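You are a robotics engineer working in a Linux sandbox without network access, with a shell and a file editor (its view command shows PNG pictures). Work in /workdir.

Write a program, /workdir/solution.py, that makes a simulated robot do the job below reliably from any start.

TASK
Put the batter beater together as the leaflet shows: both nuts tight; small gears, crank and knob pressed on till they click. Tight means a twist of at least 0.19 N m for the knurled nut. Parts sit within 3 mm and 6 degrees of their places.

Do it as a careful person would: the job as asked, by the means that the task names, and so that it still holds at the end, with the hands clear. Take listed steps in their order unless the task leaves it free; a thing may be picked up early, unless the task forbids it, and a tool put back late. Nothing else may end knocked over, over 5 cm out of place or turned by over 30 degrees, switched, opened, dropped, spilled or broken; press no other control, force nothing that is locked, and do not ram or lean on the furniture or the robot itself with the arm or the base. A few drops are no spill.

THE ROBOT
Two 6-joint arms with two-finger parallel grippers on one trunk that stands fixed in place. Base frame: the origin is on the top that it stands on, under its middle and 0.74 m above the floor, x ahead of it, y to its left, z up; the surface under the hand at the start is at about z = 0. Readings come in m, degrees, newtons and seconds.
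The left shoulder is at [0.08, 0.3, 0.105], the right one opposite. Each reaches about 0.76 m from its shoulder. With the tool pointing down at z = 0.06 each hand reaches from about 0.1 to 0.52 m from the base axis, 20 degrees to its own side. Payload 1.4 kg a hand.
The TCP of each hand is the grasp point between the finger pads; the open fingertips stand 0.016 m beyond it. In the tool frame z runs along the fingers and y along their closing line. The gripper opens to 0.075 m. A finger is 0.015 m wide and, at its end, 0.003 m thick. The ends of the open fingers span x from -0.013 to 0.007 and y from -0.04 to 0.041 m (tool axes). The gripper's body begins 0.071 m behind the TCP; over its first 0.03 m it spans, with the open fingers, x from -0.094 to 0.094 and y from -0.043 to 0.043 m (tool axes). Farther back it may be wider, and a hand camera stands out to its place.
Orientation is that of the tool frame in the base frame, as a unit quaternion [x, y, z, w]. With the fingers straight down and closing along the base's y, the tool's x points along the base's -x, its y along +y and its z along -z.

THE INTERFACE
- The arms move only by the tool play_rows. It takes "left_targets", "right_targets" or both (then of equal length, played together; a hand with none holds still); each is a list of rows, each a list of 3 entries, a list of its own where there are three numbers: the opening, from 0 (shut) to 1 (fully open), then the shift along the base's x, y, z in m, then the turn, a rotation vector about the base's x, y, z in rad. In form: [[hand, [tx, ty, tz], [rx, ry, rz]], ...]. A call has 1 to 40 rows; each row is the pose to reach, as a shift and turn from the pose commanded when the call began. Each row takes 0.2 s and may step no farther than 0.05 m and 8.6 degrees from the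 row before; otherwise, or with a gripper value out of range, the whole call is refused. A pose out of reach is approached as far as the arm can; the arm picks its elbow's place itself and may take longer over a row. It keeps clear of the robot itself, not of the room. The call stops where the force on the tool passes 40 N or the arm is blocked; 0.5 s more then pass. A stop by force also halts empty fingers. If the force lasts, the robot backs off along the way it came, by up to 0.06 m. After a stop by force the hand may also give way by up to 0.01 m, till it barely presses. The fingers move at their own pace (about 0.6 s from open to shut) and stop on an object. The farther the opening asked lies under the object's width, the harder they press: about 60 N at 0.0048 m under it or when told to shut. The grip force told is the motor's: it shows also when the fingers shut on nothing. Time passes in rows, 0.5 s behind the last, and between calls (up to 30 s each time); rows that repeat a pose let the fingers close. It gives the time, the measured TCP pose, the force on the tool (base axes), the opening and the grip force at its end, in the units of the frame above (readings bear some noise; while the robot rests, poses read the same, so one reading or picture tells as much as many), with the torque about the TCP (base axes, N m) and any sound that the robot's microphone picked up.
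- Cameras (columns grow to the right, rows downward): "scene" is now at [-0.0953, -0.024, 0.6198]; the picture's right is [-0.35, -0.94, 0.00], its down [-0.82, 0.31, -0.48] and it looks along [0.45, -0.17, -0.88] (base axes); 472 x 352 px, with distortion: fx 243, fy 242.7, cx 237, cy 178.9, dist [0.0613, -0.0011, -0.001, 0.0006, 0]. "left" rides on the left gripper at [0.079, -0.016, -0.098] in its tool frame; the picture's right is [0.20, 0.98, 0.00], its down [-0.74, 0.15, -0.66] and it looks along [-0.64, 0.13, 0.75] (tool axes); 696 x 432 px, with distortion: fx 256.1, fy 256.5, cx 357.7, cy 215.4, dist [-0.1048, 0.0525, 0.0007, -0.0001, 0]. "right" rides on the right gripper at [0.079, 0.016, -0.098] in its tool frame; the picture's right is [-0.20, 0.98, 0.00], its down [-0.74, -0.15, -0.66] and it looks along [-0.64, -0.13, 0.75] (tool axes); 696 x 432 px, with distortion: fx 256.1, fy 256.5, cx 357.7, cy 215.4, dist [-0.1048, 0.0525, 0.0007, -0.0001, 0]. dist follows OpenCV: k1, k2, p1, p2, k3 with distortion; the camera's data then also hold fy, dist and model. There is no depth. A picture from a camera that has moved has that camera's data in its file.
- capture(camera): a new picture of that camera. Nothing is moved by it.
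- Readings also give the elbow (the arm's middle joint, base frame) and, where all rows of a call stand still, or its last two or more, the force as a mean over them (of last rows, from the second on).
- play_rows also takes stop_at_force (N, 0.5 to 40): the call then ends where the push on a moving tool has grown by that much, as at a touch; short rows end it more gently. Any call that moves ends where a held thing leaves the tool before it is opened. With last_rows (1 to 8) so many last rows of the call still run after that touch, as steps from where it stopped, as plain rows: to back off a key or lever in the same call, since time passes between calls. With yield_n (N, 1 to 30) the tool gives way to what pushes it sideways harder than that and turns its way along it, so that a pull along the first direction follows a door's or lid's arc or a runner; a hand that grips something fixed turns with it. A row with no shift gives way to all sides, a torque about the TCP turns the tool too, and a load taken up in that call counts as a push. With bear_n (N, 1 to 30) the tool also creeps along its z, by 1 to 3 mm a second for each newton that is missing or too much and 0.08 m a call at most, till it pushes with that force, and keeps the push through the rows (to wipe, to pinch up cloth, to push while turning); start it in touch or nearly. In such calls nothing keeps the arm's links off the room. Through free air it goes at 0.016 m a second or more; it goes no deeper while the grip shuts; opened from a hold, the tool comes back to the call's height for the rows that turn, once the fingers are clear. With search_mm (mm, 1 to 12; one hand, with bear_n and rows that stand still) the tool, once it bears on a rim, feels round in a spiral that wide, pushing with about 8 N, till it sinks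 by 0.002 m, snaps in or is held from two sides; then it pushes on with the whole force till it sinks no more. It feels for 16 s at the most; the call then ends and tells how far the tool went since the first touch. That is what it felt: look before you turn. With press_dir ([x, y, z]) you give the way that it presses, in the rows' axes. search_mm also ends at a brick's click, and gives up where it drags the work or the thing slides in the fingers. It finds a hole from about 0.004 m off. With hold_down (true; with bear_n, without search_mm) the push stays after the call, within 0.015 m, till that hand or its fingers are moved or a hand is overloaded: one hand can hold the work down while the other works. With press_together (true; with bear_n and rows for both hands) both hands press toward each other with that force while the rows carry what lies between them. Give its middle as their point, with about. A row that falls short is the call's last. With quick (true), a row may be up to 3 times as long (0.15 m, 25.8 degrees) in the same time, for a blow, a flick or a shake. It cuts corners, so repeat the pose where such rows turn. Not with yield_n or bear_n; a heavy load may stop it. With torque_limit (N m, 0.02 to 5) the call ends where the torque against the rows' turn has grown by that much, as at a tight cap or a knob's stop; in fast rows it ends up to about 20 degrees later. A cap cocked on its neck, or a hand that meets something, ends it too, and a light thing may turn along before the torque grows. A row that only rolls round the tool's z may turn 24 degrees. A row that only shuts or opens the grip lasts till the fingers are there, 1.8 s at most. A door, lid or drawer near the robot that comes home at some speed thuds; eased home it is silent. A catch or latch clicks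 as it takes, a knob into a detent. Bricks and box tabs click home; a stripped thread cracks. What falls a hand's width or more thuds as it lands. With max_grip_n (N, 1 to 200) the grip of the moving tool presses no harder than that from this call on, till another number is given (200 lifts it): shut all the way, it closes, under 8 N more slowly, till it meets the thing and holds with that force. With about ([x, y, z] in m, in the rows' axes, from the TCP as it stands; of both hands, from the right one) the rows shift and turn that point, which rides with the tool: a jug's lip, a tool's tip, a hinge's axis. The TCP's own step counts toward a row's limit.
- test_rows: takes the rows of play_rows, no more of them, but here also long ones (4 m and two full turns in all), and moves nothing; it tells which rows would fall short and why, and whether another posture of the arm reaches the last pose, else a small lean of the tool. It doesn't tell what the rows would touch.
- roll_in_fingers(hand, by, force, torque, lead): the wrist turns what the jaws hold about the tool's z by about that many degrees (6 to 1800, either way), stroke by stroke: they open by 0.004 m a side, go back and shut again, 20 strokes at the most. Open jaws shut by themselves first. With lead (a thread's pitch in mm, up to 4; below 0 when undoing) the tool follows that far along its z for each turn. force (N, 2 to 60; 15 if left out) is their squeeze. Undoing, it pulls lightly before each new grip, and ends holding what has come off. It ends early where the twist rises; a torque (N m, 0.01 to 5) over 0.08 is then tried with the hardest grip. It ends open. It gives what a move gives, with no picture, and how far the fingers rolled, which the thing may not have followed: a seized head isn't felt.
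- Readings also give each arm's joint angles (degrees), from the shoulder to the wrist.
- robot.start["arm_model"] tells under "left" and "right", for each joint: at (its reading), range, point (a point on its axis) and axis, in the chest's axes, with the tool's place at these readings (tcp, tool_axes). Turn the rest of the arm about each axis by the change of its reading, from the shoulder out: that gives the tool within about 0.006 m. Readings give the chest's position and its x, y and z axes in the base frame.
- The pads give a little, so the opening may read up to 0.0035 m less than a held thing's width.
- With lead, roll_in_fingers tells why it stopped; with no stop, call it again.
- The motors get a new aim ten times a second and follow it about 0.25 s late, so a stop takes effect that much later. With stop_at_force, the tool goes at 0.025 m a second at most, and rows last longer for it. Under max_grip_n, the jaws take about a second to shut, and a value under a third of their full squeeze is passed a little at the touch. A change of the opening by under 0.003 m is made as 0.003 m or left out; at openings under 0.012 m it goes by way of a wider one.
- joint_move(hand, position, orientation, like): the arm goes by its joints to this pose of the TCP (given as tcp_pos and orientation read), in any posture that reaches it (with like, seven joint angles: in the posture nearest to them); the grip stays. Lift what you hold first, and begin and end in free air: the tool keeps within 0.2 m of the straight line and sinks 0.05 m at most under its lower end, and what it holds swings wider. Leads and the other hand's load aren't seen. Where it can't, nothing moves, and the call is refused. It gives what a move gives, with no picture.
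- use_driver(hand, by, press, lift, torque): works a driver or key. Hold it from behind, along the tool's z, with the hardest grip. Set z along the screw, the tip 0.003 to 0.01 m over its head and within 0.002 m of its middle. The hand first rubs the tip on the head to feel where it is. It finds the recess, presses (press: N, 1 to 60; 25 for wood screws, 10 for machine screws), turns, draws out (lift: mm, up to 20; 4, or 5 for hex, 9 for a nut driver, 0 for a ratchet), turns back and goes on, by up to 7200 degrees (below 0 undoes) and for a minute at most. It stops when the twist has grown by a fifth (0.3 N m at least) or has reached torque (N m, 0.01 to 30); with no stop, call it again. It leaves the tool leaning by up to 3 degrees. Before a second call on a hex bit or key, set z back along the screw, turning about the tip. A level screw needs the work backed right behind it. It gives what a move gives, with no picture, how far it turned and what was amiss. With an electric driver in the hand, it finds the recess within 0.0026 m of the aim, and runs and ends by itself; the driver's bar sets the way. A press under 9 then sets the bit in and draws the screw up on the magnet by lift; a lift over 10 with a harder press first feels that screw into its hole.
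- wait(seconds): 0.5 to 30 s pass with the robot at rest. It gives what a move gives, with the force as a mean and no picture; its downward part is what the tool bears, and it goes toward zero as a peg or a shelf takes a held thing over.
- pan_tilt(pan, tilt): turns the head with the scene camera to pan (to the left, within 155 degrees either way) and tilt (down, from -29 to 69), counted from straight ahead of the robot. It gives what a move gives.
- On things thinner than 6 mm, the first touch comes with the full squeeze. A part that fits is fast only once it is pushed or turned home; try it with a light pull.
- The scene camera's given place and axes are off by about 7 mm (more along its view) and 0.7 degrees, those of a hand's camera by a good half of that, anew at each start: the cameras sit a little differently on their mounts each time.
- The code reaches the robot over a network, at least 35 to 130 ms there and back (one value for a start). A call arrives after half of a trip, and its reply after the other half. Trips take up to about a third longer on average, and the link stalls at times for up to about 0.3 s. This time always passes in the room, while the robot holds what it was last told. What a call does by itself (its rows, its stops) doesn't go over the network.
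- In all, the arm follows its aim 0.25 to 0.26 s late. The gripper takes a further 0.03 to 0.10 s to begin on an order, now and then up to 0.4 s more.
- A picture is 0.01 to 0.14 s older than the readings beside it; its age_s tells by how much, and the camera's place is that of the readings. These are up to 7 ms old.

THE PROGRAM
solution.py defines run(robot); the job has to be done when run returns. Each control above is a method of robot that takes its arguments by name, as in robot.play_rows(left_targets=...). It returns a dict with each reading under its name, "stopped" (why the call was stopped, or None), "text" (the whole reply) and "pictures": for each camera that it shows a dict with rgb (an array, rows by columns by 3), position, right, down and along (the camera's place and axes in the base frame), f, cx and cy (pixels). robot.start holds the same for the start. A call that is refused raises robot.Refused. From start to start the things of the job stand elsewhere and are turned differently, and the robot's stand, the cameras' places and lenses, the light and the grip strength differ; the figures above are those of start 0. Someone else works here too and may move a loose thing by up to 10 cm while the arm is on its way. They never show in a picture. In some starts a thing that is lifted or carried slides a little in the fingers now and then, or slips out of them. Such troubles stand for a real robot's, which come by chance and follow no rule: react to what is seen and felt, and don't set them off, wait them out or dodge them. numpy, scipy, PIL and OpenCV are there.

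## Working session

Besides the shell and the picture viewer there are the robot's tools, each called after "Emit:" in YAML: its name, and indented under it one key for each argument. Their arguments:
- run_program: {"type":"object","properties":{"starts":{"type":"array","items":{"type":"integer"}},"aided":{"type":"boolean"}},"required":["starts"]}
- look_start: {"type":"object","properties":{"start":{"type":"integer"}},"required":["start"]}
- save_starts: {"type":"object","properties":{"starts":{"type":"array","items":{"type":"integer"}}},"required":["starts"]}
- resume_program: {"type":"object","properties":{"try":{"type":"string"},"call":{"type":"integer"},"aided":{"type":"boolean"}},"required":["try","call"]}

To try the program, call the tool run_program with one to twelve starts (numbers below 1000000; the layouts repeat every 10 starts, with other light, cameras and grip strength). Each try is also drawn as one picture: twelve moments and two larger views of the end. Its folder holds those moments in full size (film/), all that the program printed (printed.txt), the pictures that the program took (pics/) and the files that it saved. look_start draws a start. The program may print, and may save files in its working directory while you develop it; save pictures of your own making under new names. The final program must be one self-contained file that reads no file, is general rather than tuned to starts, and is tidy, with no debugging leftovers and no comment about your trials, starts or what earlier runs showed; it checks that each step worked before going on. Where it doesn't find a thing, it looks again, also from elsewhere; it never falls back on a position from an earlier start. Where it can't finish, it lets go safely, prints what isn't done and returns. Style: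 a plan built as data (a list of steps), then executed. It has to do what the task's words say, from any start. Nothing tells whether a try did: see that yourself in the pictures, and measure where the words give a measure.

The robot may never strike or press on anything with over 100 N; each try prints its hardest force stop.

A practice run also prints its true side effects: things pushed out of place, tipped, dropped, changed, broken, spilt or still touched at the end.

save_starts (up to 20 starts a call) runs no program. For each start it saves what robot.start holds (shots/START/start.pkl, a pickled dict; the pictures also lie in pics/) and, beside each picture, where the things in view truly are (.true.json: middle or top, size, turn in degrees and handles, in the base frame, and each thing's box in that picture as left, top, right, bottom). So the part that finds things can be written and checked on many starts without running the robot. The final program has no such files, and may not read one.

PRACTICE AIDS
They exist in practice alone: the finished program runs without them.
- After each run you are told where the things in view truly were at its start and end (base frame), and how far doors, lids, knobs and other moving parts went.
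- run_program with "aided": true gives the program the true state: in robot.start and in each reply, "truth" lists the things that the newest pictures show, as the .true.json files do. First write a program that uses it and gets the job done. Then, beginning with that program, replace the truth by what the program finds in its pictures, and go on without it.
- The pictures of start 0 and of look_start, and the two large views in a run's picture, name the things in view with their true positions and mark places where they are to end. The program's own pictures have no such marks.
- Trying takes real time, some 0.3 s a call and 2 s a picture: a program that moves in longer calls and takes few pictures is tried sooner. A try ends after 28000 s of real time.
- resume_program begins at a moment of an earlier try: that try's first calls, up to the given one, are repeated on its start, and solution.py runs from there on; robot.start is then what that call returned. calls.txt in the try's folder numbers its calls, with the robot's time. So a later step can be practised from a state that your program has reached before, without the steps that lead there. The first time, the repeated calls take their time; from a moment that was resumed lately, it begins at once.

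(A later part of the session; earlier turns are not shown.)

```bash
cd /workdir; cat src/k_job.py | head -520
```

```text
# ---------------------------------------------------------------- doing the job

SURVEY = ((45, 31, 60, 80, 57, -108), (72, -40, 129, 83, 54, -99), (41, 6, 77, 76, 2, -107), (-51, -18, 97, 74, 20, -81),
          (61, 3, 66, 83, -5, 95), (4, -22, 126, 17, -59, 107), (-50, 35, 55, 66, -51, 108), (-28, 14, 78, 85, -60, 76),
          (-62, 0, 100, 71, -48, 101), (-67, -23, 106, 84, -19, 111), (-47, -19, 102, 83, -27, 19))
FEELING = [np.array([(0, 0, -6), (0, 0, -8)] + [(x, y, -7) for x, y in offsets]) * MM
           for offsets in ([], [(3, 0), (-3, 0), (0, 3), (0, -3)], [(4, 4), (-4, -4), (-4, 4), (4, -4)])]
LOOKOUTS = ((0.2, 0.05), (0.42, 0.05), (0.45, 0.28), (0.42, 0.48), (0.22, 0.45), (0.3, 0.25))
PERCHES = np.array([0, 12, 24]) * MM
RING = carry(turns(2, np.arange(8) * np.pi / 4), X)
THREAD, PITCH = 7 * MM, 1 * MM
HOME, FAST = 2.2 * MM, 3.2 * MM
TIGHT = 0.36
HARDEST = 200
TRIES, SEARCHES = 7, 9


class NoWay(Trouble):
    """An arm cannot get to where it is wanted."""


class Lost(Trouble):
    """A thing is not where it was thought to be."""

    def __init__(self, thing):
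        super().__init__(f"the {thing.kind} is not where it was")
        self.thing = thing


class Job:
    """Carries out the steps of a plan.

    built holds the parts that are done, by their steps' names; threaded is a part that is on its pins but not yet home,
    and wound how far it has been screwed down at most; lost are the things that have to be looked for again.
    """

    def __init__(self, robot):
        self.rig = Rig(robot)
        self.room, self.arms = Room(self.rig), list(self.rig.arms.values())
        self.built, self.threaded, self.wound = {}, None, 0
        self.lost, self.searches = [], 0

    # ---- moving

    def go(self, arm, *goals):
        """Takes an arm to the first of some joint vectors to which there is a way."""
        space = self.room.space(arm)
        for space.extra, goal in itertools.product((space.extra, 0.02, 0.04), goals):
            path = space.way(goal)
            if path is not None and arm.follows(path):
                return arm.move(path)
        raise NoWay(f"the {arm.hand} arm finds no way")

    def park(self, *arms):
        for arm in sorted(arms, key=lambda arm: -arm.tool[2, 3]):
            if np.abs(arm.q - arm.mirrored(PARKED)).max() > 5 * DEG:
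                self.go(arm, arm.mirrored(PARKED))

    # ---- finding things

    def survey(self):
        """Looks round with all cameras, calibrates the arms and finds the things."""
        rig, room, pictures = self.rig, self.room, []
        for arm in self.arms:
            arm.move([arm.q - 28 * DEG * SHOULDER])
        self.park(*self.arms)
        for arm in self.arms:
            for degrees in SURVEY:
                path = room.space(arm).way(arm.mirrored(degrees))
                if path is not None:
                    arm.move(path)
                    pictures.append(rig.capture(arm.hand))
            self.park(arm)
        pictures += self.head_pictures()
        room.unseen, room.far_side = 0, 0.72
        calibration = Calibration(rig.chains, pictures)
        calibration.by_landmarks()
        Search(room, pictures).find(["stand"])
        if not room.lacks("stand"):
            calibration.level_by(room.first("stand"))
        for kinds in (LARGE, SMALL, SMALL):
            if any(map(room.lacks, kinds)):
                Search(room, pictures).find(kinds)
                calibration.by_things(room.things)
        room.clutter = Search(room, pictures).clutter(calibration.landmarks.points([picture.pose for picture in pictures]))

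    def head_pictures(self):
        for pan, tilt in ((-28, 58), (28, 58), (0, 55)):
            self.rig.call("pan_tilt", pan=pan, tilt=tilt)
            yield self.rig.capture("scene")

    def look_for(self, kinds, near=()):
        """Looks for missing things from new viewpoints: closely round some places, and over the whole table."""
        room, pictures = self.room, []
        self.park(*self.arms)
        room.unseen = max(SHAPES[kind].height for kind in kinds) + (0.05 if "stand" in kinds else 0)
        try:
            for arm in self.arms:
                spots = [((x, arm.chain.side * y, 0), 0.3) for x, y in LOOKOUTS] + [(place, 0.19) for place in near] * 3
                for number, (spot, distance) in enumerate(spots):
                    eyes = [picture.pose[:3, 3] for picture in pictures[-1 - number % 2:]]
                    views = viewpoints(room.space(arm), spot * (X + Y) + 0.4 * distance * RING, [], eyes, (distance, distance + 0.12), (45, 85))
                    with contextlib.suppress(NoWay):
                        self.go(arm, *views[:3])
                        pictures.append(self.rig.capture(arm.hand))
                self.park(arm)
        finally:
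            room.unseen = 0
        for some in (LARGE, SMALL):
            Search(room, pictures).find([kind for kind in some if kind in kinds], PERCHES)

    def find_things(self, needed):
        """Finds again what was lost, and makes sure of the stand and of a loose thing of the kind that is needed."""
        room = self.room
        room.things = [thing for thing in room.things if thing not in self.lost]
        room.missed += [copy.copy(thing) for thing in self.lost]
        for look in range(3):
            kinds = list(filter(room.lacks, LOOKS))
            urgent = room.lacks("stand") or not room.loose(needed)
            if kinds and self.searches < SEARCHES and (urgent or not look and (self.lost or not self.built)):
                self.searches += 1
                self.look_for(kinds, [thing.middle for thing in self.lost])
        self.lost = []
        for kind in ("stand", needed):
            if not room.loose(kind):
                raise Trouble(f"no {kind} was found")
        self.built["stand"] = room.first("stand")

    def watch(self, watcher, step, rise):
        """Brings an arm's camera to where it sees a step's pins at some height, also past what the other arm holds."""
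        arm, seat = self.rig.other(watcher), self.seat(step)
        tips = carry(shift(rise * Z) @ seat, step.holes)
        points = (tips[:, None, None] + 0.009 * RING[:, None] + np.array([-0.009, 0.004])[:, None] * Z).reshape(-1, 3)
        solids = [moved_solids(other.shape.solids, other.pose) for other in self.built.values()]
        solids.append(moved_solids(gripper(arm.gap).solids, arm.tool))
        space = self.room.space(watcher)
        if arm.load:
            solids.append(moved_solids(arm.load.shape.solids, arm.tool @ arm.load.grip))
            sweep = arm.chain.reach(np.array([shift(height * Z) @ seat @ inv(arm.load.grip) for height in (0, step.travel + 0.03)]))
            for q in sweep[slack(sweep) > 0]:
                space.keep_from(q)
        near = 0.09 + 0.6 * np.ptp(tips, axis=0).max()
        self.go(watcher, *viewpoints(space, points, solids, [arm.eye], (near, near + 0.18), (12, 70))[:6])

    def seat(self, step):
        return self.built[step.on].pose @ step.seat

    def on_stand(self, thing):
        stand = self.built["stand"]
        return (np.abs(carry(inv(stand.pose), thing.middle)) < stand.shape.cloud.max(axis=0))[:2].all()

    def glance(self, pictures, focus):
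        """Some pictures, fitted to the beater as far as it is built."""
        glance = Glance(self.rig, pictures, focus)
        glance.add_built(list(self.built.values()))
        return glance

    def pictures(self, *arms):
        return [self.rig.capture(arm.hand) for arm in arms]

    def held(self, arm, glance, doubt):
        """Finds in a glance how a part lies in the fingers; looks wider if it seems to have slid."""
        thing = arm.load
        if not arm.holds():
            raise Lost(thing)
        clearness, fit = glance.best(thing, [(handicap, functools.partial(Glance.add_held, arm=arm, doubt=doubt))
                                             for doubt, handicap in ((doubt, 0), (5, 0.15), (10, 0.27))])
        if clearness < 0.2:
            raise Lost(thing)
        thing.grip = inv(arm.tool) @ fit.where(thing, arm)
        return fit

    def sight(self, arm, step):
        """Looks at a held part and its pins; gives its seat as the arm has to take it."""
        glance = self.glance(self.pictures(*self.arms), carry(arm.tool @ arm.load.grip, step.holes))
        glance = self.held(arm, glance, 1.5)
        if max(glance.clearness(thing) for thing in self.built.values() if thing.kind in LARGE) < 0.45:
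            raise Lost(self.built["stand"]) if len(self.built) == 1 and not self.threaded else Trouble("the beater does not show")
        if step.on == "crank" and glance.clearness(self.built["crank"]) < 0.5:
            raise Trouble("the crank does not show")
        glance.update(self.built.values())
        return glance.where(self.built[step.on], arm) @ step.seat

    def gauge(self, step, pictures, heights, play, least):
        """Finds the threaded part, at least so clearly, near one of some heights above its seat; gives its true height and the glance."""
        thing, base = self.threaded, self.built[step.on]

        def add(fit, height):
            fit.add_seated(thing, base, step.seat @ shift(height * Z), np.array([MM, MM, 2.5 * MM, DEG, DEG, DEG]) * play)
            fit.swing(thing)

        glance = self.glance(pictures, carry(self.seat(step), step.holes))
        clearness, fit = glance.best(thing, [(0, functools.partial(add, height=height)) for height in heights])
        offset = (inv(fit.where(base) @ step.seat) @ fit.where(thing))[:3, 3]
        if clearness < least or np.linalg.norm(offset[:2]) > 4 * MM or offset[2] < -4 * MM:
            raise Lost(thing)
        fit.update([thing, *self.built.values()])
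        return offset[2], fit

    def is_home(self, step):
        """Whether the threaded part is down on its seat; looks from other sides too if it does not show."""
        thing = self.threaded
        heights = np.arange(0, np.clip(thing.pose[2, 3] - self.seat(step)[2, 3], 0, step.travel) + 4 * MM, 7 * MM)
        for watcher in (None, *self.arms):
            with contextlib.suppress(Lost, NoWay):
                if watcher:
                    self.watch(watcher, step, thing.shape.height)
                    heights = np.arange(0, step.travel, 7 * MM)
                return self.gauge(step, self.pictures(*self.arms), heights, 1.4, 0.75)[0] < (FAST if step.fastening else HOME)
        self.threaded = None
        raise Trouble(f"the {step.name} does not show on its pins")

    # ---- handling parts

    def go_over(self, arm, thing):
        """Brings a hand over a thing and looks at it, again if it lay aside; gives its pose as the arm has to take it."""
        for _ in range(3):
            self.go(arm, arm.chain.reach(shift(ABOVE * Z) @ thing.pose @ arm.grasp.pose))
            expected = carry(thing.pose, arm.grasp.place)
            glance = Glance(self.rig, self.pictures(arm), [expected])
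            if self.on_stand(thing):
                glance.add_built(list(self.built.values()))
            clearness, glance = glance.best(thing, [(handicap, functools.partial(Glance.add_lying, thing=thing, doubt=doubt * MM))
                                                    for doubt, handicap in ((2, 0), (5, 0.05), (11, 0.15))])
            if clearness < 0.57:
                raise Lost(thing)
            thing.pose = glance.where(thing)
            if np.linalg.norm(carry(thing.pose, arm.grasp.place) - expected) < 7 * MM:
                break
        return glance.where(thing, arm)

    def take(self, way, thing):
        """Goes over a thing, looks at it and shuts the fingers on it."""
        arm, grasp = way.arm, way.grasp
        self.park(self.rig.other(arm))
        thing.pose, arm.grasp = thing.pose @ way.relabel, grasp
        space = self.room.space(arm, [thing], parked=True)
        q = arm.chain.solve(thing.pose @ grasp.pose)[None]
        gaps = grasp.span + np.array([14, 11, 8, 6]) * MM
        spare = np.array([space.margins(q, gap)[1, 0] for gap in gaps])
        arm.set_gap(min(gaps[spare >= min(spare[-1], 4 * MM) - 0.5 * MM][0], WIDEST))
        pose = self.go_over(arm, thing)
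        arm.line(shift(1.5 * HOVER * Z) @ pose @ grasp.pose)
        arm.poise(pose @ grasp.pose, grasp.touch[None], 1.2 * MM)
        if arm.dip(grasp.touch, carry(pose @ grasp.pose, grasp.touch)[2], 3) > 3.5 * MM:
            arm.line(shift(ABOVE * Z) @ arm.tool)
            raise Trouble(f"the fingers met something on their way to the {thing.kind}")
        arm.set_gap(0, max_grip_n=HARDEST)
        grip = inv(arm.tool) @ pose
        if not arm.holds():
            arm.set_gap(max(grasp.span, arm.gap) + 8 * MM)
            arm.line(shift(ABOVE * Z) @ arm.tool)
            raise Lost(thing)
        thing.grip = shift((grasp.touch - carry(grip @ grasp.pose, grasp.touch)) * Y) @ grip
        arm.load, arm.bias = thing, np.zeros(6)

    def lift(self, arm):
        """Lifts what an arm has taken, and looks how it lies in the fingers."""
        arm.line(shift(ABOVE * Z) @ arm.tool)
        self.held(arm, Glance(self.rig, self.pictures(arm), carry(arm.tool, [arm.grasp.touch])), 2)

    def let_go(self, arm):
        """Takes the strain off an arm, opens its fingers and lifts it clear."""
        thing = arm.load
        with contextlib.suppress(Trouble):
            arm.push(arm.grasp.touch, -2 * Z)
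        arm.load, arm.bias, thing.grip, thing.pose = None, np.zeros(6), None, arm.tool @ thing.grip
        arm.set_gap(max(arm.grasp.span, arm.gap) + 9 * MM)
        arm.line(shift(ABOVE * Z) @ arm.tool)

    def put_down(self, arm, pose):
        thing = arm.load
        self.go(arm, arm.chain.reach(shift(ABOVE * Z) @ pose @ inv(thing.grip)))
        arm.line(shift(4 * MM * Z) @ pose @ inv(thing.grip))
        arm.line(shift(-2.5 * MM * Z) @ pose @ inv(thing.grip), 2 * MM)
        self.let_go(arm)
        thing.pose = pose

    def free_hands(self):
        """Leaves a threaded part on its pins and puts any other back where it was; notes one that has slipped out."""
        for arm in (arm for arm in self.arms if arm.load):
            thing = arm.load
            if thing is self.threaded:
                self.let_go(arm)
            elif arm.holds():
                with contextlib.suppress(Trouble):
                    arm.line(shift(0.02 * Z) @ arm.tool)
                self.put_down(arm, thing.pose)
            else:
                self.lost = list({*self.lost, thing})
                with contextlib.suppress(Trouble):
                    self.let_go(arm)

    def fetch(self, step):
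        """Takes up the part for a step in a grasp that suits its seat, putting it down in between if need be."""
        base, loose = self.built[step.on], self.room.loose(step.kind)
        things = list(filter(self.on_stand, loose)) or loose
        for _ in range(4):
            options = [(plan_carry(self.room, thing, step, base.pose @ seat), thing, seat) for thing in things for seat in step.seats]
            way, thing, step.seat = min(options, key=lambda option: option[0].cost)
            if np.isinf(way.cost):
                break
            self.take(way, thing)
            self.lift(way.arm)
            if way.last:
                return way.arm
            self.put_down(way.arm, way.end)
            things = [thing]
        raise Lost(thing)

    def retake(self, step):
        """Takes hold again of the part that is on its pins but not home."""
        way = plan_hold(self.room, self.threaded, step)
        if np.isinf(way.cost):
            raise Trouble(f"the {step.name} cannot be taken again")
        self.take(way, self.threaded)
        with contextlib.suppress(NoWay):
            self.watch(self.rig.other(way.arm), step, step.travel)
        return way.arm

    # ---- putting parts on

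    def height(self, arm, step, seat):
        """How far a held part's holes are above where they belong."""
        return np.max((carry(arm.tool @ arm.load.grip, step.holes) - carry(seat, step.holes))[:, 2])

    def astray(self, arm, step, seat):
        """How far a held part's holes are beside the lines of their pins."""
        return np.linalg.norm((carry(arm.tool @ arm.load.grip, step.holes) - carry(seat, step.holes))[:, :2], axis=1).max()

    def thread(self, arm, step):
        """Brings a held part's holes onto the tips of their pins; gives its seat as the arm has to take it."""
        thing, middle = arm.load, step.holes.mean(axis=0)
        over = shift((step.travel + 1.5 * HOVER) * Z)
        self.go(arm, arm.chain.reach(over @ self.seat(step) @ inv(thing.grip), carry(thing.grip, middle)))
        with contextlib.suppress(NoWay):
            self.watch(self.rig.other(arm), step, step.travel)
        for feeling in FEELING:
            for look in range(3):
                seat = self.sight(arm, step)
                pose, holes = shift((step.travel - 1 * MM) * Z) @ seat @ inv(thing.grip), carry(thing.grip, step.holes)
                if look and arm.miss(pose, holes) < 1.3 * MM:
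                    break
                arm.poise(pose, holes, 0.9 * MM)
            pivot = carry(thing.grip, middle)
            arm.dip(pivot, carry(seat, middle)[2] + step.travel - 8 * MM)
            for offset in feeling:
                if self.height(arm, step, seat) < step.travel - step.bite:
                    break
                arm.rub(shift(offset) @ pose, pivot)
            if self.height(arm, step, seat) < step.travel - step.bite and self.astray(arm, step, seat) < 4.5 * MM:
                return seat
            arm.line(over @ seat @ inv(thing.grip), pivot=pivot)
        raise Trouble(f"the {step.name} does not go onto its pins")

    def lower(self, arm, step, seat):
        """Slides a held part down its pins till it rests, and rubs it on where it catches."""
        grip, catches = arm.load.grip, 0
        pivot, height = carry(grip, step.holes.mean(axis=0)), self.height(arm, step, seat)
        while height > 2.5 * MM:
            aim = max(height - 22 * MM, -5 * MM)
            arm.line(shift(aim * Z) @ seat @ inv(grip), 5 * MM, pivot)
            height = self.height(arm, step, seat)
            while height > aim + 7.5 * MM:
                if catches == 6:
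                    return
                catches += 1
                depth = (5 if step.twist else 3 + 2.5 * catches) * MM
                arm.rub(shift((height - depth) * Z) @ seat @ inv(grip), pivot, step.twist * (-1) ** catches)
                height, before = self.height(arm, step, seat), height
                if height < before - 2.5 * MM:
                    break

    def press(self, arm, step, seat):
        """Presses a held part down harder and harder till it clicks."""
        hole = carry(arm.load.grip, step.holes[0])
        for force in range(5, 42, 3):
            arm.push(hole, -force * Z)
            if "snap" in self.rig.heard or "click" in self.rig.heard:
                return
            if arm.force > 33 or self.height(arm, step, seat) < -8 * MM or self.astray(arm, step, seat) > 9 * MM:
                break
        raise Trouble(f"the {step.name} does not click")

    def stroke(self, arm, seat):
        """The angles through which an arm can turn what it holds clockwise on a seat."""
        angles, space = np.arange(0, 211, 7.5) * DEG, self.room.space(arm, parked=True)
        poses = seat @ turns(2, -angles) @ arm.grasp.pose
        free = np.min([space.clearance(arm.chain.solve(shift(rise * Z) @ poses)) for rise in (0, THREAD)], axis=0) > 0
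        return angles[:max(np.argmin(np.r_[free[4:], False]) + 4, 5)]

    def screw(self, arm, step, seat):
        """Runs a nut down stroke by stroke, looking at it before each, and tightens it."""
        thing, grasp, snug = arm.load, arm.grasp, False
        height, before = min(self.height(arm, step, seat), THREAD), np.inf
        arm.line(shift((height - 1 * MM) * Z) @ seat @ inv(thing.grip), 5 * MM, grasp.touch)
        self.park(self.rig.other(arm))
        angles = self.stroke(arm, seat)
        for _ in range(int(2 * THREAD / PITCH * 2 * np.pi / angles[-1])):
            arm.set_gap(grasp.span + 11 * MM)
            path = arm.chain.reach(shift(height * Z) @ seat @ turns(2, -angles) @ grasp.pose, grasp.touch)
            arm.move(path[np.abs(path - arm.q).sum(axis=1).argmin()::-2], quick=True)
            height, glance = self.gauge(step, self.pictures(arm), [height], 0.5, 0.5)
            if height < THREAD - self.wound - 3.5 * MM:
                self.let_go(arm)
                thing.pose, self.threaded = self.seat(step) @ thing.shape.overturn, None
                raise Trouble(f"the {step.name} slid past its thread, so it is upside down")
            seat = glance.where(self.built[step.on], arm) @ step.seat
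            poses = shift(height * Z) @ seat @ turns(2, -angles) @ grasp.pose
            arm.line(poses[0], pivot=grasp.touch)
            poses[:, 2, 3] -= np.minimum(angles / (30 * DEG), 1) * 2 * MM
            path, advance = arm.chain.reach(poses[1:], grasp.touch), PITCH * angles[-1] / (2 * np.pi)
            self.wound += advance
            if height < FAST and (snug or height > before - 0.1 * MM):
                if self.tighten(arm, path):
                    return
            else:
                snug = not self.run_down(arm, path)
            before, height = height, max(height - advance, 0)
        raise Trouble(f"the {step.name} does not get tight")

    def run_down(self, arm, path):
        """Turns a nut with a grip so light that it would slip before it did harm; tells whether it ran freely."""
        arm.set_gap(0, max_grip_n=15)
        try:
            arm.move(path, torque_limit=0.15)
        except Stopped:
            return False
        return arm.twist < 0.2

    def tighten(self, arm, path):
        """Turns a nut a little at a time with the hardest grip; tells whether the twist got high enough."""
        arm.set_gap(0, max_grip_n=HARDEST)
        twists = [0]
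        for q in path:
            arm.move([q])
            twists.append(arm.twist)
            if np.mean(twists[-2:]) > TIGHT:
                return True
        return False

    # ---- whole steps

    def fasten(self, arm, step, seat):
        {None: self.lower, "press": self.press, "screw": self.screw}[step.fastening](arm, step, seat)
        self.let_go(arm)

    def put_on(self, step):
        """Fetches a step's part and puts it on its pins; fastens it too if the grasp suits that, and tells whether it did."""
        arm, self.rig.heard = self.fetch(step), ""
        seat = self.thread(arm, step)
        self.threaded, self.wound = arm.load, 0
        if step.fastening == "press":
            arm.line(shift(1 * MM * Z) @ seat @ inv(arm.load.grip), 5 * MM, carry(arm.load.grip, step.holes[0]))
            suits = pressing_costs(arm.chain, arm.tool, arm.grasp.place, seat) <= 1
        else:
            suits = not step.fastening or self.stroke(arm, seat)[-1] > 65 * DEG
        if suits:
            self.fasten(arm, step, seat)
        else:
            self.let_go(arm)
        return suits

    def attempt(self, step):
        """One go at a step, from wherever the last one has left its part."""
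        if (self.threaded or not self.put_on(step)) and (not self.is_home(step) or step.fastening):
            arm = self.retake(step)
            self.fasten(arm, step, self.sight(arm, step))
        if not self.is_home(step):
            raise Trouble(f"the {step.name} is not down on its seat")
        thing, self.threaded = self.threaded, None
        thing.base, thing.seat, self.built[step.name] = self.built[step.on], step.seat, thing

    def do(self, step):
        """Tries a step till it is seen to be done."""
        for _ in range(TRIES):
            for arm in self.arms:
                arm.grasp = arm.load and arm.grasp
            try:
                self.free_hands()
                self.find_things(step.kind)
                return self.attempt(step)
            except (Trouble, ValueError) as trouble:
                print(f"{step.name}: {trouble}")
                if isinstance(trouble, Lost) and trouble.thing is not self.threaded:
                    self.lost = list({*self.lost, trouble.thing})
                for arm in (arm for arm in self.arms if arm.grasp):
                    PARTS[step.kind].distrust(arm.grasp)
        raise Trouble(f"the {step.name} could not be put on")

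    def finish(self):
        """Empties the hands and takes them away from the work."""
        for action in (self.free_hands, *(functools.partial(self.park, arm) for arm in self.arms * 2)):
            with contextlib.suppress(Trouble, ValueError):
                action()
```

```bash
cd /workdir; cat src/f_robot.py src/l_plan.py
```

```text
# ---------------------------------------------------------------- driving the robot

WIDEST = 0.075
HOVER = 9 * MM
SHOULDER = np.eye(6)[1]
SHAKING = np.outer(np.linspace(1, 0, 15) * (-1) ** np.arange(15), [0.8, -1.6, 1.4, -1.6, 1.5, 1.2]) * DEG
RUBBING = SHAKING * [1.5, 0.7, 0.8, 1.15, 1.15, 1.15]


class Stopped(Trouble):
    """A move ended early on a force or a torque."""


class Arm:
    """One arm: where its motors are, where they were told to go, and what it holds."""

    def __init__(self, rig, hand):
        self.rig, self.hand, self.chain = rig, hand, Chain(hand)
        self.load = self.grasp = None
        self.opening, self.bias = 1.0, np.zeros(6)
        self.read(rig.robot.start)
        self.aim = self.motors
        self.lens = Picture(hand, rig.robot.start["pictures"][hand])
        self.camera_drift = carry(self.lens.pose, inv(self.chain.read_mount)[:3, 3]) - rig.robot.start[hand + "_tcp_pos"]

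    def read(self, reply):
        self.motors = self.chain.motors(reply[self.hand + "_joint angles"], reply[self.hand + "_tcp_pos"])
        self.gap, self.twist = reply[self.hand + "_finger_gap"], reply[self.hand + "_moment"][2]
        self.force = np.linalg.norm(reply[self.hand + "_contact_force"])

    @property
    def q(self):
        """The motors' angles less what the gears give under their push."""
        lag = self.aim - self.motors
        return self.motors - BACKLASH * np.tanh(lag / (0.2 * DEG)) - SAG * STIFFNESS * lag

    @property
    def tool(self):
        return self.chain.tool(self.q)

    @property
    def eye(self):
        return (self.tool @ self.chain.mount)[:3, 3]

    @property
    def carried(self):
        """Points on what the hand holds, in the tool's frame."""
        return self.load and carry(self.load.grip, self.load.shape.sparse)

    def holds(self):
        """Whether the fingers' gap still suits what they have taken."""
        return max(0.5 * self.grasp.width, 0.75 * self.grasp.width - 1.5 * MM) < self.gap < self.grasp.width + 2.5 * MM

    def mirrored(self, degrees):
        """This arm's joint vector for one that is given for the right arm."""
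        return np.array(degrees) * DEG * np.where([1, 0, 0, 0, 1, 1], -self.chain.side, 1)

    def strain(self, q, point, force, torque=(0, 0, 0)):
        """How far the motors must be aimed beyond q to exert a force at a point of the tool's frame, and a torque."""
        frames = self.chain.frames(q)
        return jacobian(frames, carry(frames[6], point)).T @ np.r_[force, torque] / STIFFNESS

    def droop(self, q):
        """How far the joints hang behind their aim from the load, apart from friction."""
        if not self.load:
            return self.bias
        return self.bias + self.strain(q, carry(self.load.grip, self.load.shape.middle), PARTS[self.load.kind].weight * Z)

    def rows_through(self, path, pace=1):
        """Joint vectors along a path, close enough together to be rows."""
        aims = [self.aim]
        for end in path:
            start = aims[-1]
            poses = self.chain.read_pose(np.linspace(start, end, 9))
            steps = np.linalg.norm(np.diff(poses[:, :3, 3], axis=0), axis=1) / 0.047
            swings = np.linalg.norm(rotation_of(inv(poses[:-1]) @ poses[1:]), axis=1) / (8.2 * DEG)
            count = 8 * max(steps.max(), swings.max(), np.abs(end - start).max() / (80 * DEG)) / pace
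            aims += list(np.linspace(start, end, 2 + int(count))[1:])
        return aims[1:]

    def targets(self, aims):
        """The robot's rows for some joint vectors, as the argument that names this hand."""
        start, rows, swing = self.chain.read_pose(self.aim), [], np.zeros(3)
        for pose in self.chain.read_pose(np.array(aims)):
            short = rotation_of(pose @ inv(start))
            swing = min(short, short - 2 * np.pi * unit(short), key=lambda vector: np.linalg.norm(vector - swing))
            rows.append([self.opening, (pose[:3, 3] - start[:3, 3]).tolist(), swing.tolist()])
        return {self.hand + "_targets": rows}

    def follows(self, path):
        """Whether the robot, which keeps its arms well apart, would go along a path."""
        aims = self.rows_through(path)
        return "short" not in self.rig.call("test_rows", **self.targets(aims[::-1 - len(aims) // 40][::-1]))["text"]

    def play(self, path, **options):
        """Aims the motors at one joint vector after another."""
        aims = self.rows_through(path, 2 if options.get("quick") else 1)
        while aims:
            swings = rotation_of(self.chain.read_pose(np.array(aims[:40])) @ inv(self.chain.read_pose(self.aim)))
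            count = np.argmax(np.r_[np.linalg.norm(swings, axis=1) > 160 * DEG, True])
            some, aims = aims[:count], aims[count:]
            reply = self.rig.call("play_rows", **self.targets(some), **options)
            if reply["stopped"]:
                self.aim = self.motors
                raise Stopped(f"the {self.hand} arm was stopped: {reply['stopped']}")
            if "out of reach" in reply["text"]:
                self.aim = self.motors + self.droop(self.motors) + FRICTION * np.sign(some[-1] - self.motors)
                raise Trouble(f"the {self.hand} arm fell short")
            self.aim = some[-1]

    def move(self, path, **options):
        """Takes the joints through a path, leading each by its friction."""
        aims, last = [], self.q
        lead = np.clip(self.aim - last - self.droop(last), -FRICTION, FRICTION)
        for q in path:
            sense = np.sign(q - last) * (np.abs(q - last) > 0.02 * DEG)
            lead, last = np.where(sense == 0, lead, sense * FRICTION), q
            aims.append(q + lead + self.droop(q))
        self.play(aims, **options)

    def line(self, pose, stride=0.012, pivot=(0, 0, 0)):
        """Moves the tool straight to a pose, by about a stride in each row."""
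        start = self.tool
        step, swing = pose[:3, 3] - start[:3, 3], rotation_of(inv(start) @ pose)
        count = 1 + int((np.linalg.norm(step) + 0.1 * np.linalg.norm(swing)) / stride)
        path = self.chain.reach(np.array([shift(share * step) @ start @ turn(share * swing)
                                          for share in np.arange(1, count + 1) / count]), pivot)
        if (slack(path) < 0).any():
            raise Trouble(f"the {self.hand} arm cannot go straight to where it is needed")
        self.move(path)

    def lowered(self, q, point, height):
        """The joint vector in which the shoulder alone has brought a point of the tool's frame to a height."""
        for _ in range(2):
            frames = self.chain.frames(q)
            here = carry(frames[6], point)
            q = q + SHOULDER * (height - here[2]) / jacobian(frames, here)[2, 1]
        return q

    def miss(self, pose, points):
        """How far beside their places in a pose some points of the tool's frame would come down."""
        places = carry(pose, points)
        q = self.lowered(self.q, points.mean(axis=0), places[:, 2].mean())
        return np.linalg.norm((carry(self.chain.tool(q), points) - places) * [1, 1, 0.3], axis=1).max()

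    def poise(self, pose, points, tolerance):
        """Hovers so that the shoulder alone can bring the tool down to a pose.

        A fading shake frees the joints of their friction, so that they stay put while the shoulder moves.
        """
        middle = points.mean(axis=0)
        q = self.lowered(self.chain.reach(pose, middle), middle, carry(pose, middle)[2] + HOVER)
        if slack(q) < 0:
            raise Trouble(f"the {self.hand} arm cannot reach where it is needed")
        for gain in (0.6, 0.4, 0.3):
            self.play(q + self.droop(q) + SHAKING)
            self.bias = self.bias + gain * np.clip(q - self.q, -1 * DEG, 1 * DEG)
            if self.miss(pose, points) < tolerance:
                break

    def dip(self, point, height, tries=1):
        """Lowers a point of the tool's frame to a height by the shoulder alone; tells how far above that it stays."""
        q = self.lowered(self.q, point, height)
        aim = self.aim + SHOULDER * (q + FRICTION + self.droop(q) - self.aim)
        for _ in range(tries):
            self.play([aim + share * (self.aim - aim) for share in (0.6, 0.35, 0.17, 0.06, 0)])
            left = carry(self.tool, point)[2] - height
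            if left < 1.2 * MM:
                break
            aim = self.aim + 0.8 * min(3 * MM / left, 1) * (self.lowered(self.q, point, height) - self.q)
        return left

    def rub(self, pose, pivot, twist=0.0):
        """Shakes the tool about a pose beyond what it bears on, twisting to and fro round an upright through a point."""
        place = carry(pose, pivot)
        swings = turns(2, twist * np.sin(np.linspace(0, 2 * np.pi, len(RUBBING))))
        q = self.chain.reach(shift(place) @ swings @ shift(-place) @ pose, pivot)
        if (slack(q) < -1.5 * DEG).any():
            raise Trouble(f"the {self.hand} arm has no room to feel for a fit")
        self.play(q + self.droop(q[-1]) + RUBBING)

    def push(self, point, force, torque=(0, 0, 0)):
        """Bears with a force and a torque on what holds a point of the tool's frame."""
        self.play(np.linspace(self.aim, self.q + self.droop(self.q) + self.strain(self.q, point, force, torque), 5)[1:])

    def set_gap(self, gap, **options):
        self.opening = float(np.clip(gap / WIDEST, 0, 1))
        self.play([self.aim] * 2, **options)


class Rig:
    """The robot with its two arms and its cameras."""

    def __init__(self, robot):
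        self.robot, self.heard = robot, ""
        self.arms = {hand: Arm(self, hand) for hand in HANDS}
        self.chains = {hand: arm.chain for hand, arm in self.arms.items()}

    def call(self, control, **arguments):
        try:
            reply = getattr(self.robot, control)(**arguments)
        except self.robot.Refused as refusal:
            raise Trouble(f"the robot refused {control}: {refusal}") from refusal
        self.heard += reply["text"]
        for arm in self.arms.values():
            if arm.hand + "_tcp_pos" in reply:
                arm.read(reply)
        return reply

    def other(self, arm):
        return next(other for other in self.arms.values() if other is not arm)

    def capture(self, camera):
        picture = Picture(camera, self.call("capture", camera=camera)["pictures"][camera])
        if camera in HANDS:
            arm = self.arms[camera]
            arm.motors = joint_angles(arm.chain.read_base, shift(-arm.camera_drift) @ picture.pose @ inv(arm.chain.read_mount))
            picture.pose = arm.tool @ arm.chain.mount
        picture.joints = {hand: arm.q for hand, arm in self.arms.items()}
        picture.gaps = {hand: arm.gap for hand, arm in self.arms.items()}
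        picture.blockers = robot_solids(self.chains, picture)
        return picture


# ---------------------------------------------------------------- the plan

class Step:
    """One part to put on, in mm: what carries it, where its seat is on that, and how far it slides along its pins.

    holes are the points of the part that meet the pins' tips first; bearings are the ways in which it may point.
    """

    def __init__(self, name, kind, on, at, travel, holes=((0, 0, 0),), fastening=None, bite=4, twist=0, bearings=(0,)):
        self.name, self.kind, self.on, self.fastening = name, kind, on, fastening
        self.seats = shift(np.array(at) * MM) @ turns(2, np.array(bearings) * DEG)
        self.seat, self.holes = self.seats[0], np.array(holes) * MM
        self.travel, self.bite, self.twist = travel * MM, bite * MM, twist * DEG


PLAN = [
    Step("pot", "pot", "stand", (0, 0, 15.8), 80.8, [(*at, 67.7) for at in POSTS]),
    Step("first beater", "beater", "pot", (*SHAFTS[0], 4), 55),
    Step("second beater", "beater", "pot", (*SHAFTS[1], 4), 55),
    Step("bridge", "bridge", "stand", (0, 0, 111.7), 52.6, [(*at, 0) for at in POSTS]),
    Step("first small gear", "small gear", "first beater", (0, 0, 100.5), 13.2, fastening="press"),
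    Step("second small gear", "small gear", "second beater", (0, 0, 100.5), 13.2, fastening="press"),
    Step("drive gear", "drive gear", "bridge", (0, 0, 8), 14.5, bite=3, twist=20),
    Step("first sleeve", "sleeve", "stand", (*POSTS[0], 119.7), 44.6),
    Step("second sleeve", "sleeve", "stand", (*POSTS[1], 119.7), 44.6),
    Step("cover", "cover", "stand", (0, 0, 140.5), 23.8, [(*at, 0) for at in POSTS]),
    Step("first nut", "nut", "stand", (*POSTS[0], 147.9), 16.4, fastening="screw"),
    Step("second nut", "nut", "stand", (*POSTS[1], 147.9), 16.4, fastening="screw"),
    Step("crank", "crank", "drive gear", (0, 0, 35.8), 9.2, fastening="press", bite=3, bearings=(8, 188)),
    Step("knob", "knob", "crank", (*CRANK_PIN, 11.1), 18.7, fastening="press"),
]


def run(robot):
    job = Job(robot)
    try:
        job.survey()
        for step in PLAN:
            job.do(step)
    except (Trouble, ValueError) as trouble:
        print(f"Stopping: {trouble}.")
    job.finish()
    undone = [step.name for step in PLAN if step.name not in job.built]
    print(f"Not done: {', '.join(undone)}." if undone else "The batter beater is put together.")
```

```bash
cd /workdir; cat src/i_planning.py
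```

```text
# ---------------------------------------------------------------- choosing grasps

ABOVE = 0.045
FIRMEST = 36.0
AWKWARD = 5.0


class Pinch:
    """A place where the fingers may take a part, in mm and degrees.

    bearing and roll turn the closing line from the part's y; span is the widest that the fingers pass as they leave;
    depths tell how far their tips go beyond the place; cost is how much worse than the part's best pinch it is.
    """

    def __init__(self, point, width, depths, bearing=0, roll=0, span=0, cost=0.0):
        self.frame = shift(np.array(point) * MM) @ turns(2, bearing * DEG) @ turns(0, roll * DEG)
        self.width, self.span = width * MM, max(span, width) * MM
        self.depths, self.cost = np.array(depths) * MM, cost


class Grasp:
    """One way of holding a part: the tool's pose in the part's frame, and the middle of the touch in the tool's."""

    def __init__(self, pinch, flip, pitch, depth):
        self.width, self.span, self.place, self.pitch = pinch.width, pinch.span, pinch.frame[:3, 3], pitch
        self.touch = np.array([np.interp(depth, [0, 0.008, 0.012], [0.0005, -0.0029, -0.0046]), Gripper.MIDDLE[1], 0.016 - depth])
        self.pose = pinch.frame @ turns(2, flip) @ turns(1, np.pi - pitch) @ shift(-self.touch)
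        self.cost = pinch.cost + 0.1 * (pinch.depths.max() - depth) / MM + 0.4 * pitch ** 2


class Part:
    """How a kind of part is handled: its weight, the turns that leave it looking the same, and its pinches."""

    def __init__(self, kind, weight, copies, *pinches, reversible=False):
        self.shape, self.weight, self.pinches = SHAPES[kind], weight, pinches
        self.turns = turns(2, np.arange(copies) * 2 * np.pi / copies)
        if reversible:
            self.turns = np.vstack([self.turns, self.turns @ self.shape.overturn])

    def grasps(self):
        """The grasps in which nothing but the fingers' faces meets the part."""
        skin, grasps = cKDTree(self.shape.cloud), []
        for pinch in self.pinches:
            spheres = gripper(pinch.width + 5 * MM).spheres
            margin = spheres[:, 3] + np.interp(-spheres[:, 2], [-0.012, 0.06], [0, 5 * MM])
            for flip in (0,) if self.shape.is_round else (0, np.pi):
                for pitch, depth in itertools.product(np.arange(-140, 141, 10) * DEG, pinch.depths):
                    grasp = Grasp(pinch, flip, pitch, depth)
                    leeway = self.leeway(grasp)
                    if leeway > 0.5 * MM and (skin.query(carry(grasp.pose, spheres[:, :3]))[0] > margin).all():
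                        grasp.cost += 2 * np.exp(-leeway / (1.5 * MM))
                        grasps.append(grasp)
        return grasps

    def leeway(self, grasp):
        """How far the fingers' faces may be off before they shut on a wider place of the part."""
        x, y, z = (carry(inv(grasp.pose), self.shape.cloud) - Gripper.MIDDLE).T
        back, inner = (np.interp(-z, -Gripper.SECTIONS[:, 0], Gripper.SECTIONS[:, column]) for column in (1, 2))
        proud = np.abs(y) - grasp.width / 2 - inner
        return np.max([z - 16 * MM, x - 6 * MM, back - x], axis=0)[(proud > 1.5 * MM) & (proud < 8 * MM)].min(initial=1)

    def distrust(self, failed):
        """Makes grasps that are like one that failed less likely to be chosen."""
        for grasp in self.grasps:
            grasp.cost += (grasp.width == failed.width) * np.exp(-((grasp.pitch - failed.pitch) / (15 * DEG)) ** 2)

    def tools(self, pose):
        """The tool's poses for each look-alike turn of the part and each grasp."""
        return pose @ self.turns[:, None] @ np.array([grasp.pose for grasp in self.grasps])


def rim_pinch(bearing):
    return Pinch((-66.3 * np.sin(bearing * DEG), 66.3 * np.cos(bearing * DEG), 72), 2, (11,), bearing, span=8, cost=abs(bearing) / 60)


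ROUND = 24
PARTS = {kind: Part(kind, *details, reversible=kind == "sleeve") for kind, details in {
    "pot": (2.0, 2, *map(rim_pinch, (-35, -20, 0, 20, 35))),
    "beater": (0.3, ROUND, Pinch((0, 0, 83), 11.7, (4, 8)), Pinch((0, 0, 104), 5.8, (3, 7), cost=0.6),
               Pinch((0, 0, 30), 42, (12,), cost=4.0)),
    "bridge": (1.7, 2, *(Pinch((x, 0, 4), 44, (2, 4, 7), cost=x / 30) for x in (0, 20, 45))),
    "small gear": (0.1, ROUND, Pinch((0, 0, 14.2), 14.8, (2, 3.5)), Pinch((0, 0, 3.5), 24, (3,), cost=3.0)),
    "drive gear": (1.2, ROUND, Pinch((0, 0, 25), 17.8, (4, 7, 11))),
    "sleeve": (0.05, ROUND, Pinch((0, 0, 12), 15.2, (4, 7))),
    "cover": (1.0, 2, *(Pinch((x, 0, 3.7), 50, (2, 4, 7), cost=x / 30) for x in (0, 20, 45))),
    "nut": (0.4, ROUND, Pinch((0, 0, 7.6), 24.3, (3,)), Pinch((0, 0, 4.1), 24.3, (3,), cost=3.0)),
    "crank": (0.9, 1, Pinch((0, 0, 7), 21.4, (4, 7)), Pinch((22, 0, 6), 14, (4, 7), cost=0.3),
              Pinch((58, 0, 22), 5.8, (4, 7), 90, cost=1.0), *(Pinch((28, 0, 5.5), 11.1, (4,), roll=roll) for roll in (90, -90))),
    "knob": (0.1, ROUND, Pinch((0, 0, 29), 25.4, (4, 8), cost=0.4), Pinch((0, 0, 12), 17.6, (4, 7), span=25.4)),
}.items()}


def station_costs(space, part, pose, rise, leaving):
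    """How awkward it is to have a part at a pose and so far above it, for each look-alike turn and each grasp."""
    tools, chain = part.tools(pose), space.arm.chain
    costs = np.full(tools.shape[:2], np.inf)
    usable = (np.abs(tools[..., 2, 1]) < 0.55) & (slack(chain.solve(tools)) > 1.5 * DEG)
    if not usable.any():
        return costs
    low, high = chain.solve(tools[usable]), chain.reach(shift(rise * Z) @ tools[usable])
    leaning = angle_between(chain.tool(high)[:, :3, 2], tools[usable][:, :3, 2])
    found = (1.2 * np.exp(-np.minimum(slack(low), slack(high)) / (6 * DEG)) + leaning / (3 * DEG)
             + 0.3 * (low[:, 4] / (60 * DEG)) ** 2 + 0.15 * (low[:, 5] / (90 * DEG)) ** 2)
    found[slack(high) <= 0] = np.inf
    gaps = np.array([grasp.span if leaving else grasp.width for grasp in part.grasps])[np.nonzero(usable)[1]] + 6 * MM
    for q, gap in itertools.product((low, high), np.unique(gaps)):
        some = np.isfinite(found) & (gaps == gap)
        under, beside = space.margins(q[some], gap)
        found[some] += np.where(np.minimum(under, beside) > -1.2 * MM, 2.5 * np.exp(-beside / (4 * MM)) + np.exp(-under / (1.5 * MM)), np.inf)
    costs[usable] = found
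    return costs


def pressing_costs(chain, tools, touches, pose):
    """How badly tool poses suit a firm push along a part's axis, by the wrist's strain and the fingers' lever; 1 is the most to try."""
    q = chain.solve(tools)
    frames = chain.frames(q)
    levers = [np.cross(frames[..., joint, :3, axis], pose[:3, 3] - frames[..., joint, :3, 3])[..., 2] for joint, axis in enumerate(JOINT_AXES)]
    strain = -FIRMEST * np.stack(levers, axis=-1) / STIFFNESS
    aside = np.linalg.norm(touches[..., :2], axis=-1) > 12 * MM
    return np.nan_to_num(np.linalg.norm(strain[..., 3:], axis=-1) / (38 * DEG)) + 2 * (slack(q + strain) < 0) + 4 * aside


def stroke_costs(costs):
    """For each turn and grasp of a round part: the cost of the best clockwise stroke that starts there."""
    worst = np.maximum.accumulate([np.roll(costs, steps, axis=0) for steps in range(15)])
    return (worst + 20 / (np.arange(15) + 1)[:, None, None]).min(axis=0) - 2


class Carry:
    """A way to take a part to a pose: the arm, the grasp, and the look-alike turn of the part to which that refers."""

    def __init__(self, arm, part, start_costs, end, end_costs):
        totals = start_costs.min(axis=0) + end_costs.min(axis=0) + [grasp.cost for grasp in part.grasps]
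        best = totals.argmin()
        start_turn, end_turn = (part.turns[costs[:, best].argmin()] for costs in (start_costs, end_costs))
        self.arm, self.grasp, self.cost, self.end, self.last = arm, copy.copy(part.grasps[best]), totals[best], end, True
        self.grasp.pose, self.relabel = end_turn @ self.grasp.pose, start_turn @ inv(end_turn)


def stopovers(room, thing):
    """Poses in which a thing could rest on the bare table, with room round it and within easy reach of both arms."""
    grid = table_grid(((0.12, -0.3), (0.46, 0.4)), 0, 0.015).reshape(-1, 3)
    others = np.vstack([other.cloud for other in room.things if other is not thing] + [room.clutter])
    others, shape = cKDTree(others[:, :2]), thing.shape
    merit = np.minimum(others.query(grid[:, :2])[0], 0.075)
    merit -= 0.12 * np.linalg.norm(grid - room.first("stand").middle * [1, 0.5, 0], axis=1)
    for _ in range(3):
        spot = grid[merit.argmax()]
        merit[np.linalg.norm(grid - spot, axis=1) < 0.09] = -np.inf
        for rest in LOOKS[thing.kind].rests:
            count = 1 if shape.is_round and rest[2, 2] > 0.99 else 0 if rest[2, 2] < -0.99 else 7
            for swing in turns(2, np.arange(count) * 2 * np.pi / 7):
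                pose = room.resting(shape, shift(spot) @ swing @ rest @ shift(-shape.middle))
                if others.query(carry(pose, shape.sparse)[:, :2])[0].min() > 0.012:
                    yield pose


def seat_costs(space, step, seat, final=False):
    """How awkward it is to put a step's part on and fasten it, for each look-alike turn and each grasp.

    Unless the grasp is the final one, the part can be taken anew for fastening.
    """
    part = PARTS[step.kind]
    costs = station_costs(space, part, seat, step.travel + HOVER, True)
    if step.fastening == "press":
        pressing = pressing_costs(space.arm.chain, part.tools(seat), np.array([grasp.place for grasp in part.grasps]), seat)
        return costs + (2 * pressing if final else 0.7 * np.where(pressing > 1, 1.4, pressing))
    if step.fastening == "screw":
        return stroke_costs(costs) if final else np.minimum(stroke_costs(costs), costs + 1.8)
    return costs


def plan_hold(room, thing, step):
    """The best way to take hold of a part that is on its pins."""
    costs = {arm: seat_costs(room.space(arm, [thing], parked=True), step, thing.pose, True) for arm in room.rig.arms.values()}
    return min((Carry(arm, PARTS[thing.kind], costs[arm], thing.pose, costs[arm]) for arm in costs), key=lambda way: way.cost)


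def plan_carry(room, thing, step, seat):
    """The best way to take a thing to its seat, or else to a stopover from where that is easier."""
    part, arms = PARTS[thing.kind], list(room.rig.arms.values())
    spaces = {arm: room.space(arm, [thing], parked=True) for arm in arms}
    picks = {arm: station_costs(spaces[arm], part, thing.pose, ABOVE, False) for arm in arms}
    seats = {arm: seat_costs(spaces[arm], step, seat) for arm in arms}
    best = min((Carry(arm, part, picks[arm], seat, seats[arm]) for arm in arms), key=lambda way: way.cost)
    for pose in stopovers(room, thing) if best.cost > AWKWARD else ():
        stops = {arm: station_costs(spaces[arm], part, pose, ABOVE, False) for arm in arms}
        way = min((Carry(arm, part, picks[arm], pose, stops[arm]) for arm in arms), key=lambda way: way.cost)
        way.cost = 1 + 0.6 * way.cost + min(Carry(arm, part, stops[arm], seat, seats[arm]).cost for arm in arms)
        if way.cost < best.cost:
            best, way.last = way, False
    return best


def viewpoints(space, points, solids, eyes, distances, elevations):
    """Joint vectors, best first, from which an arm's camera sees some points, across the sight of other eyes."""
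    arm, rng, middle, count = space.arm, space.room.rng, points.mean(axis=0), 12000
    distance, height = rng.uniform(*distances, count), rng.uniform(*elevations, count) * DEG
    cameras = turns(2, rng.uniform(-np.pi, np.pi, count)) @ turns(1, np.pi / 2 + height)
    sights = cameras[:, :3, 2].copy()
    cameras = (cameras @ turns(2, rng.uniform(-np.pi, np.pi, count)) @ turns(0, rng.uniform(-30, 5, count) * DEG)
               @ turns(1, rng.uniform(-38, 38, count) * DEG))
    cameras[:, :3, 3] = middle - distance[:, None] * sights
    q = arm.chain.solve(cameras @ inv(arm.chain.mount))
    q, cameras, sights, distance = (values[slack(q) > 6 * DEG] for values in (q, cameras, sights, distance))
    merit = -0.25 * np.abs(q - arm.q) @ REACHES - distance / distances[0] + 0.8 * sights[:, 2]
    for eye in eyes:
        merit -= 1.5 * (unit(sights[:, :2]) @ unit((middle - eye)[:2])) ** 2
    merit += 3 * arm.lens.shows(arm.lens.pixels(carry(inv(cameras), points)), 25).mean(axis=1)
    merit -= 4 * np.maximum(-40 * DEG - q[:, 1], 0)
    batches = (batch[space.clearance(q[batch]) > 14 * MM] for batch in np.array_split(np.argsort(-merit), 8))
    order = np.array(list(itertools.islice(itertools.chain.from_iterable(batches), 100)), int)
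    for k in order:
        fingers = moved_solids(gripper(arm.gap).solids, cameras[k] @ inv(arm.chain.mount))
        merit[k] -= 4 * hidden(cameras[k, :3, 3], points, np.concatenate([*solids, fingers])).mean()
    return q[order[np.argsort(-merit[order])]]
```

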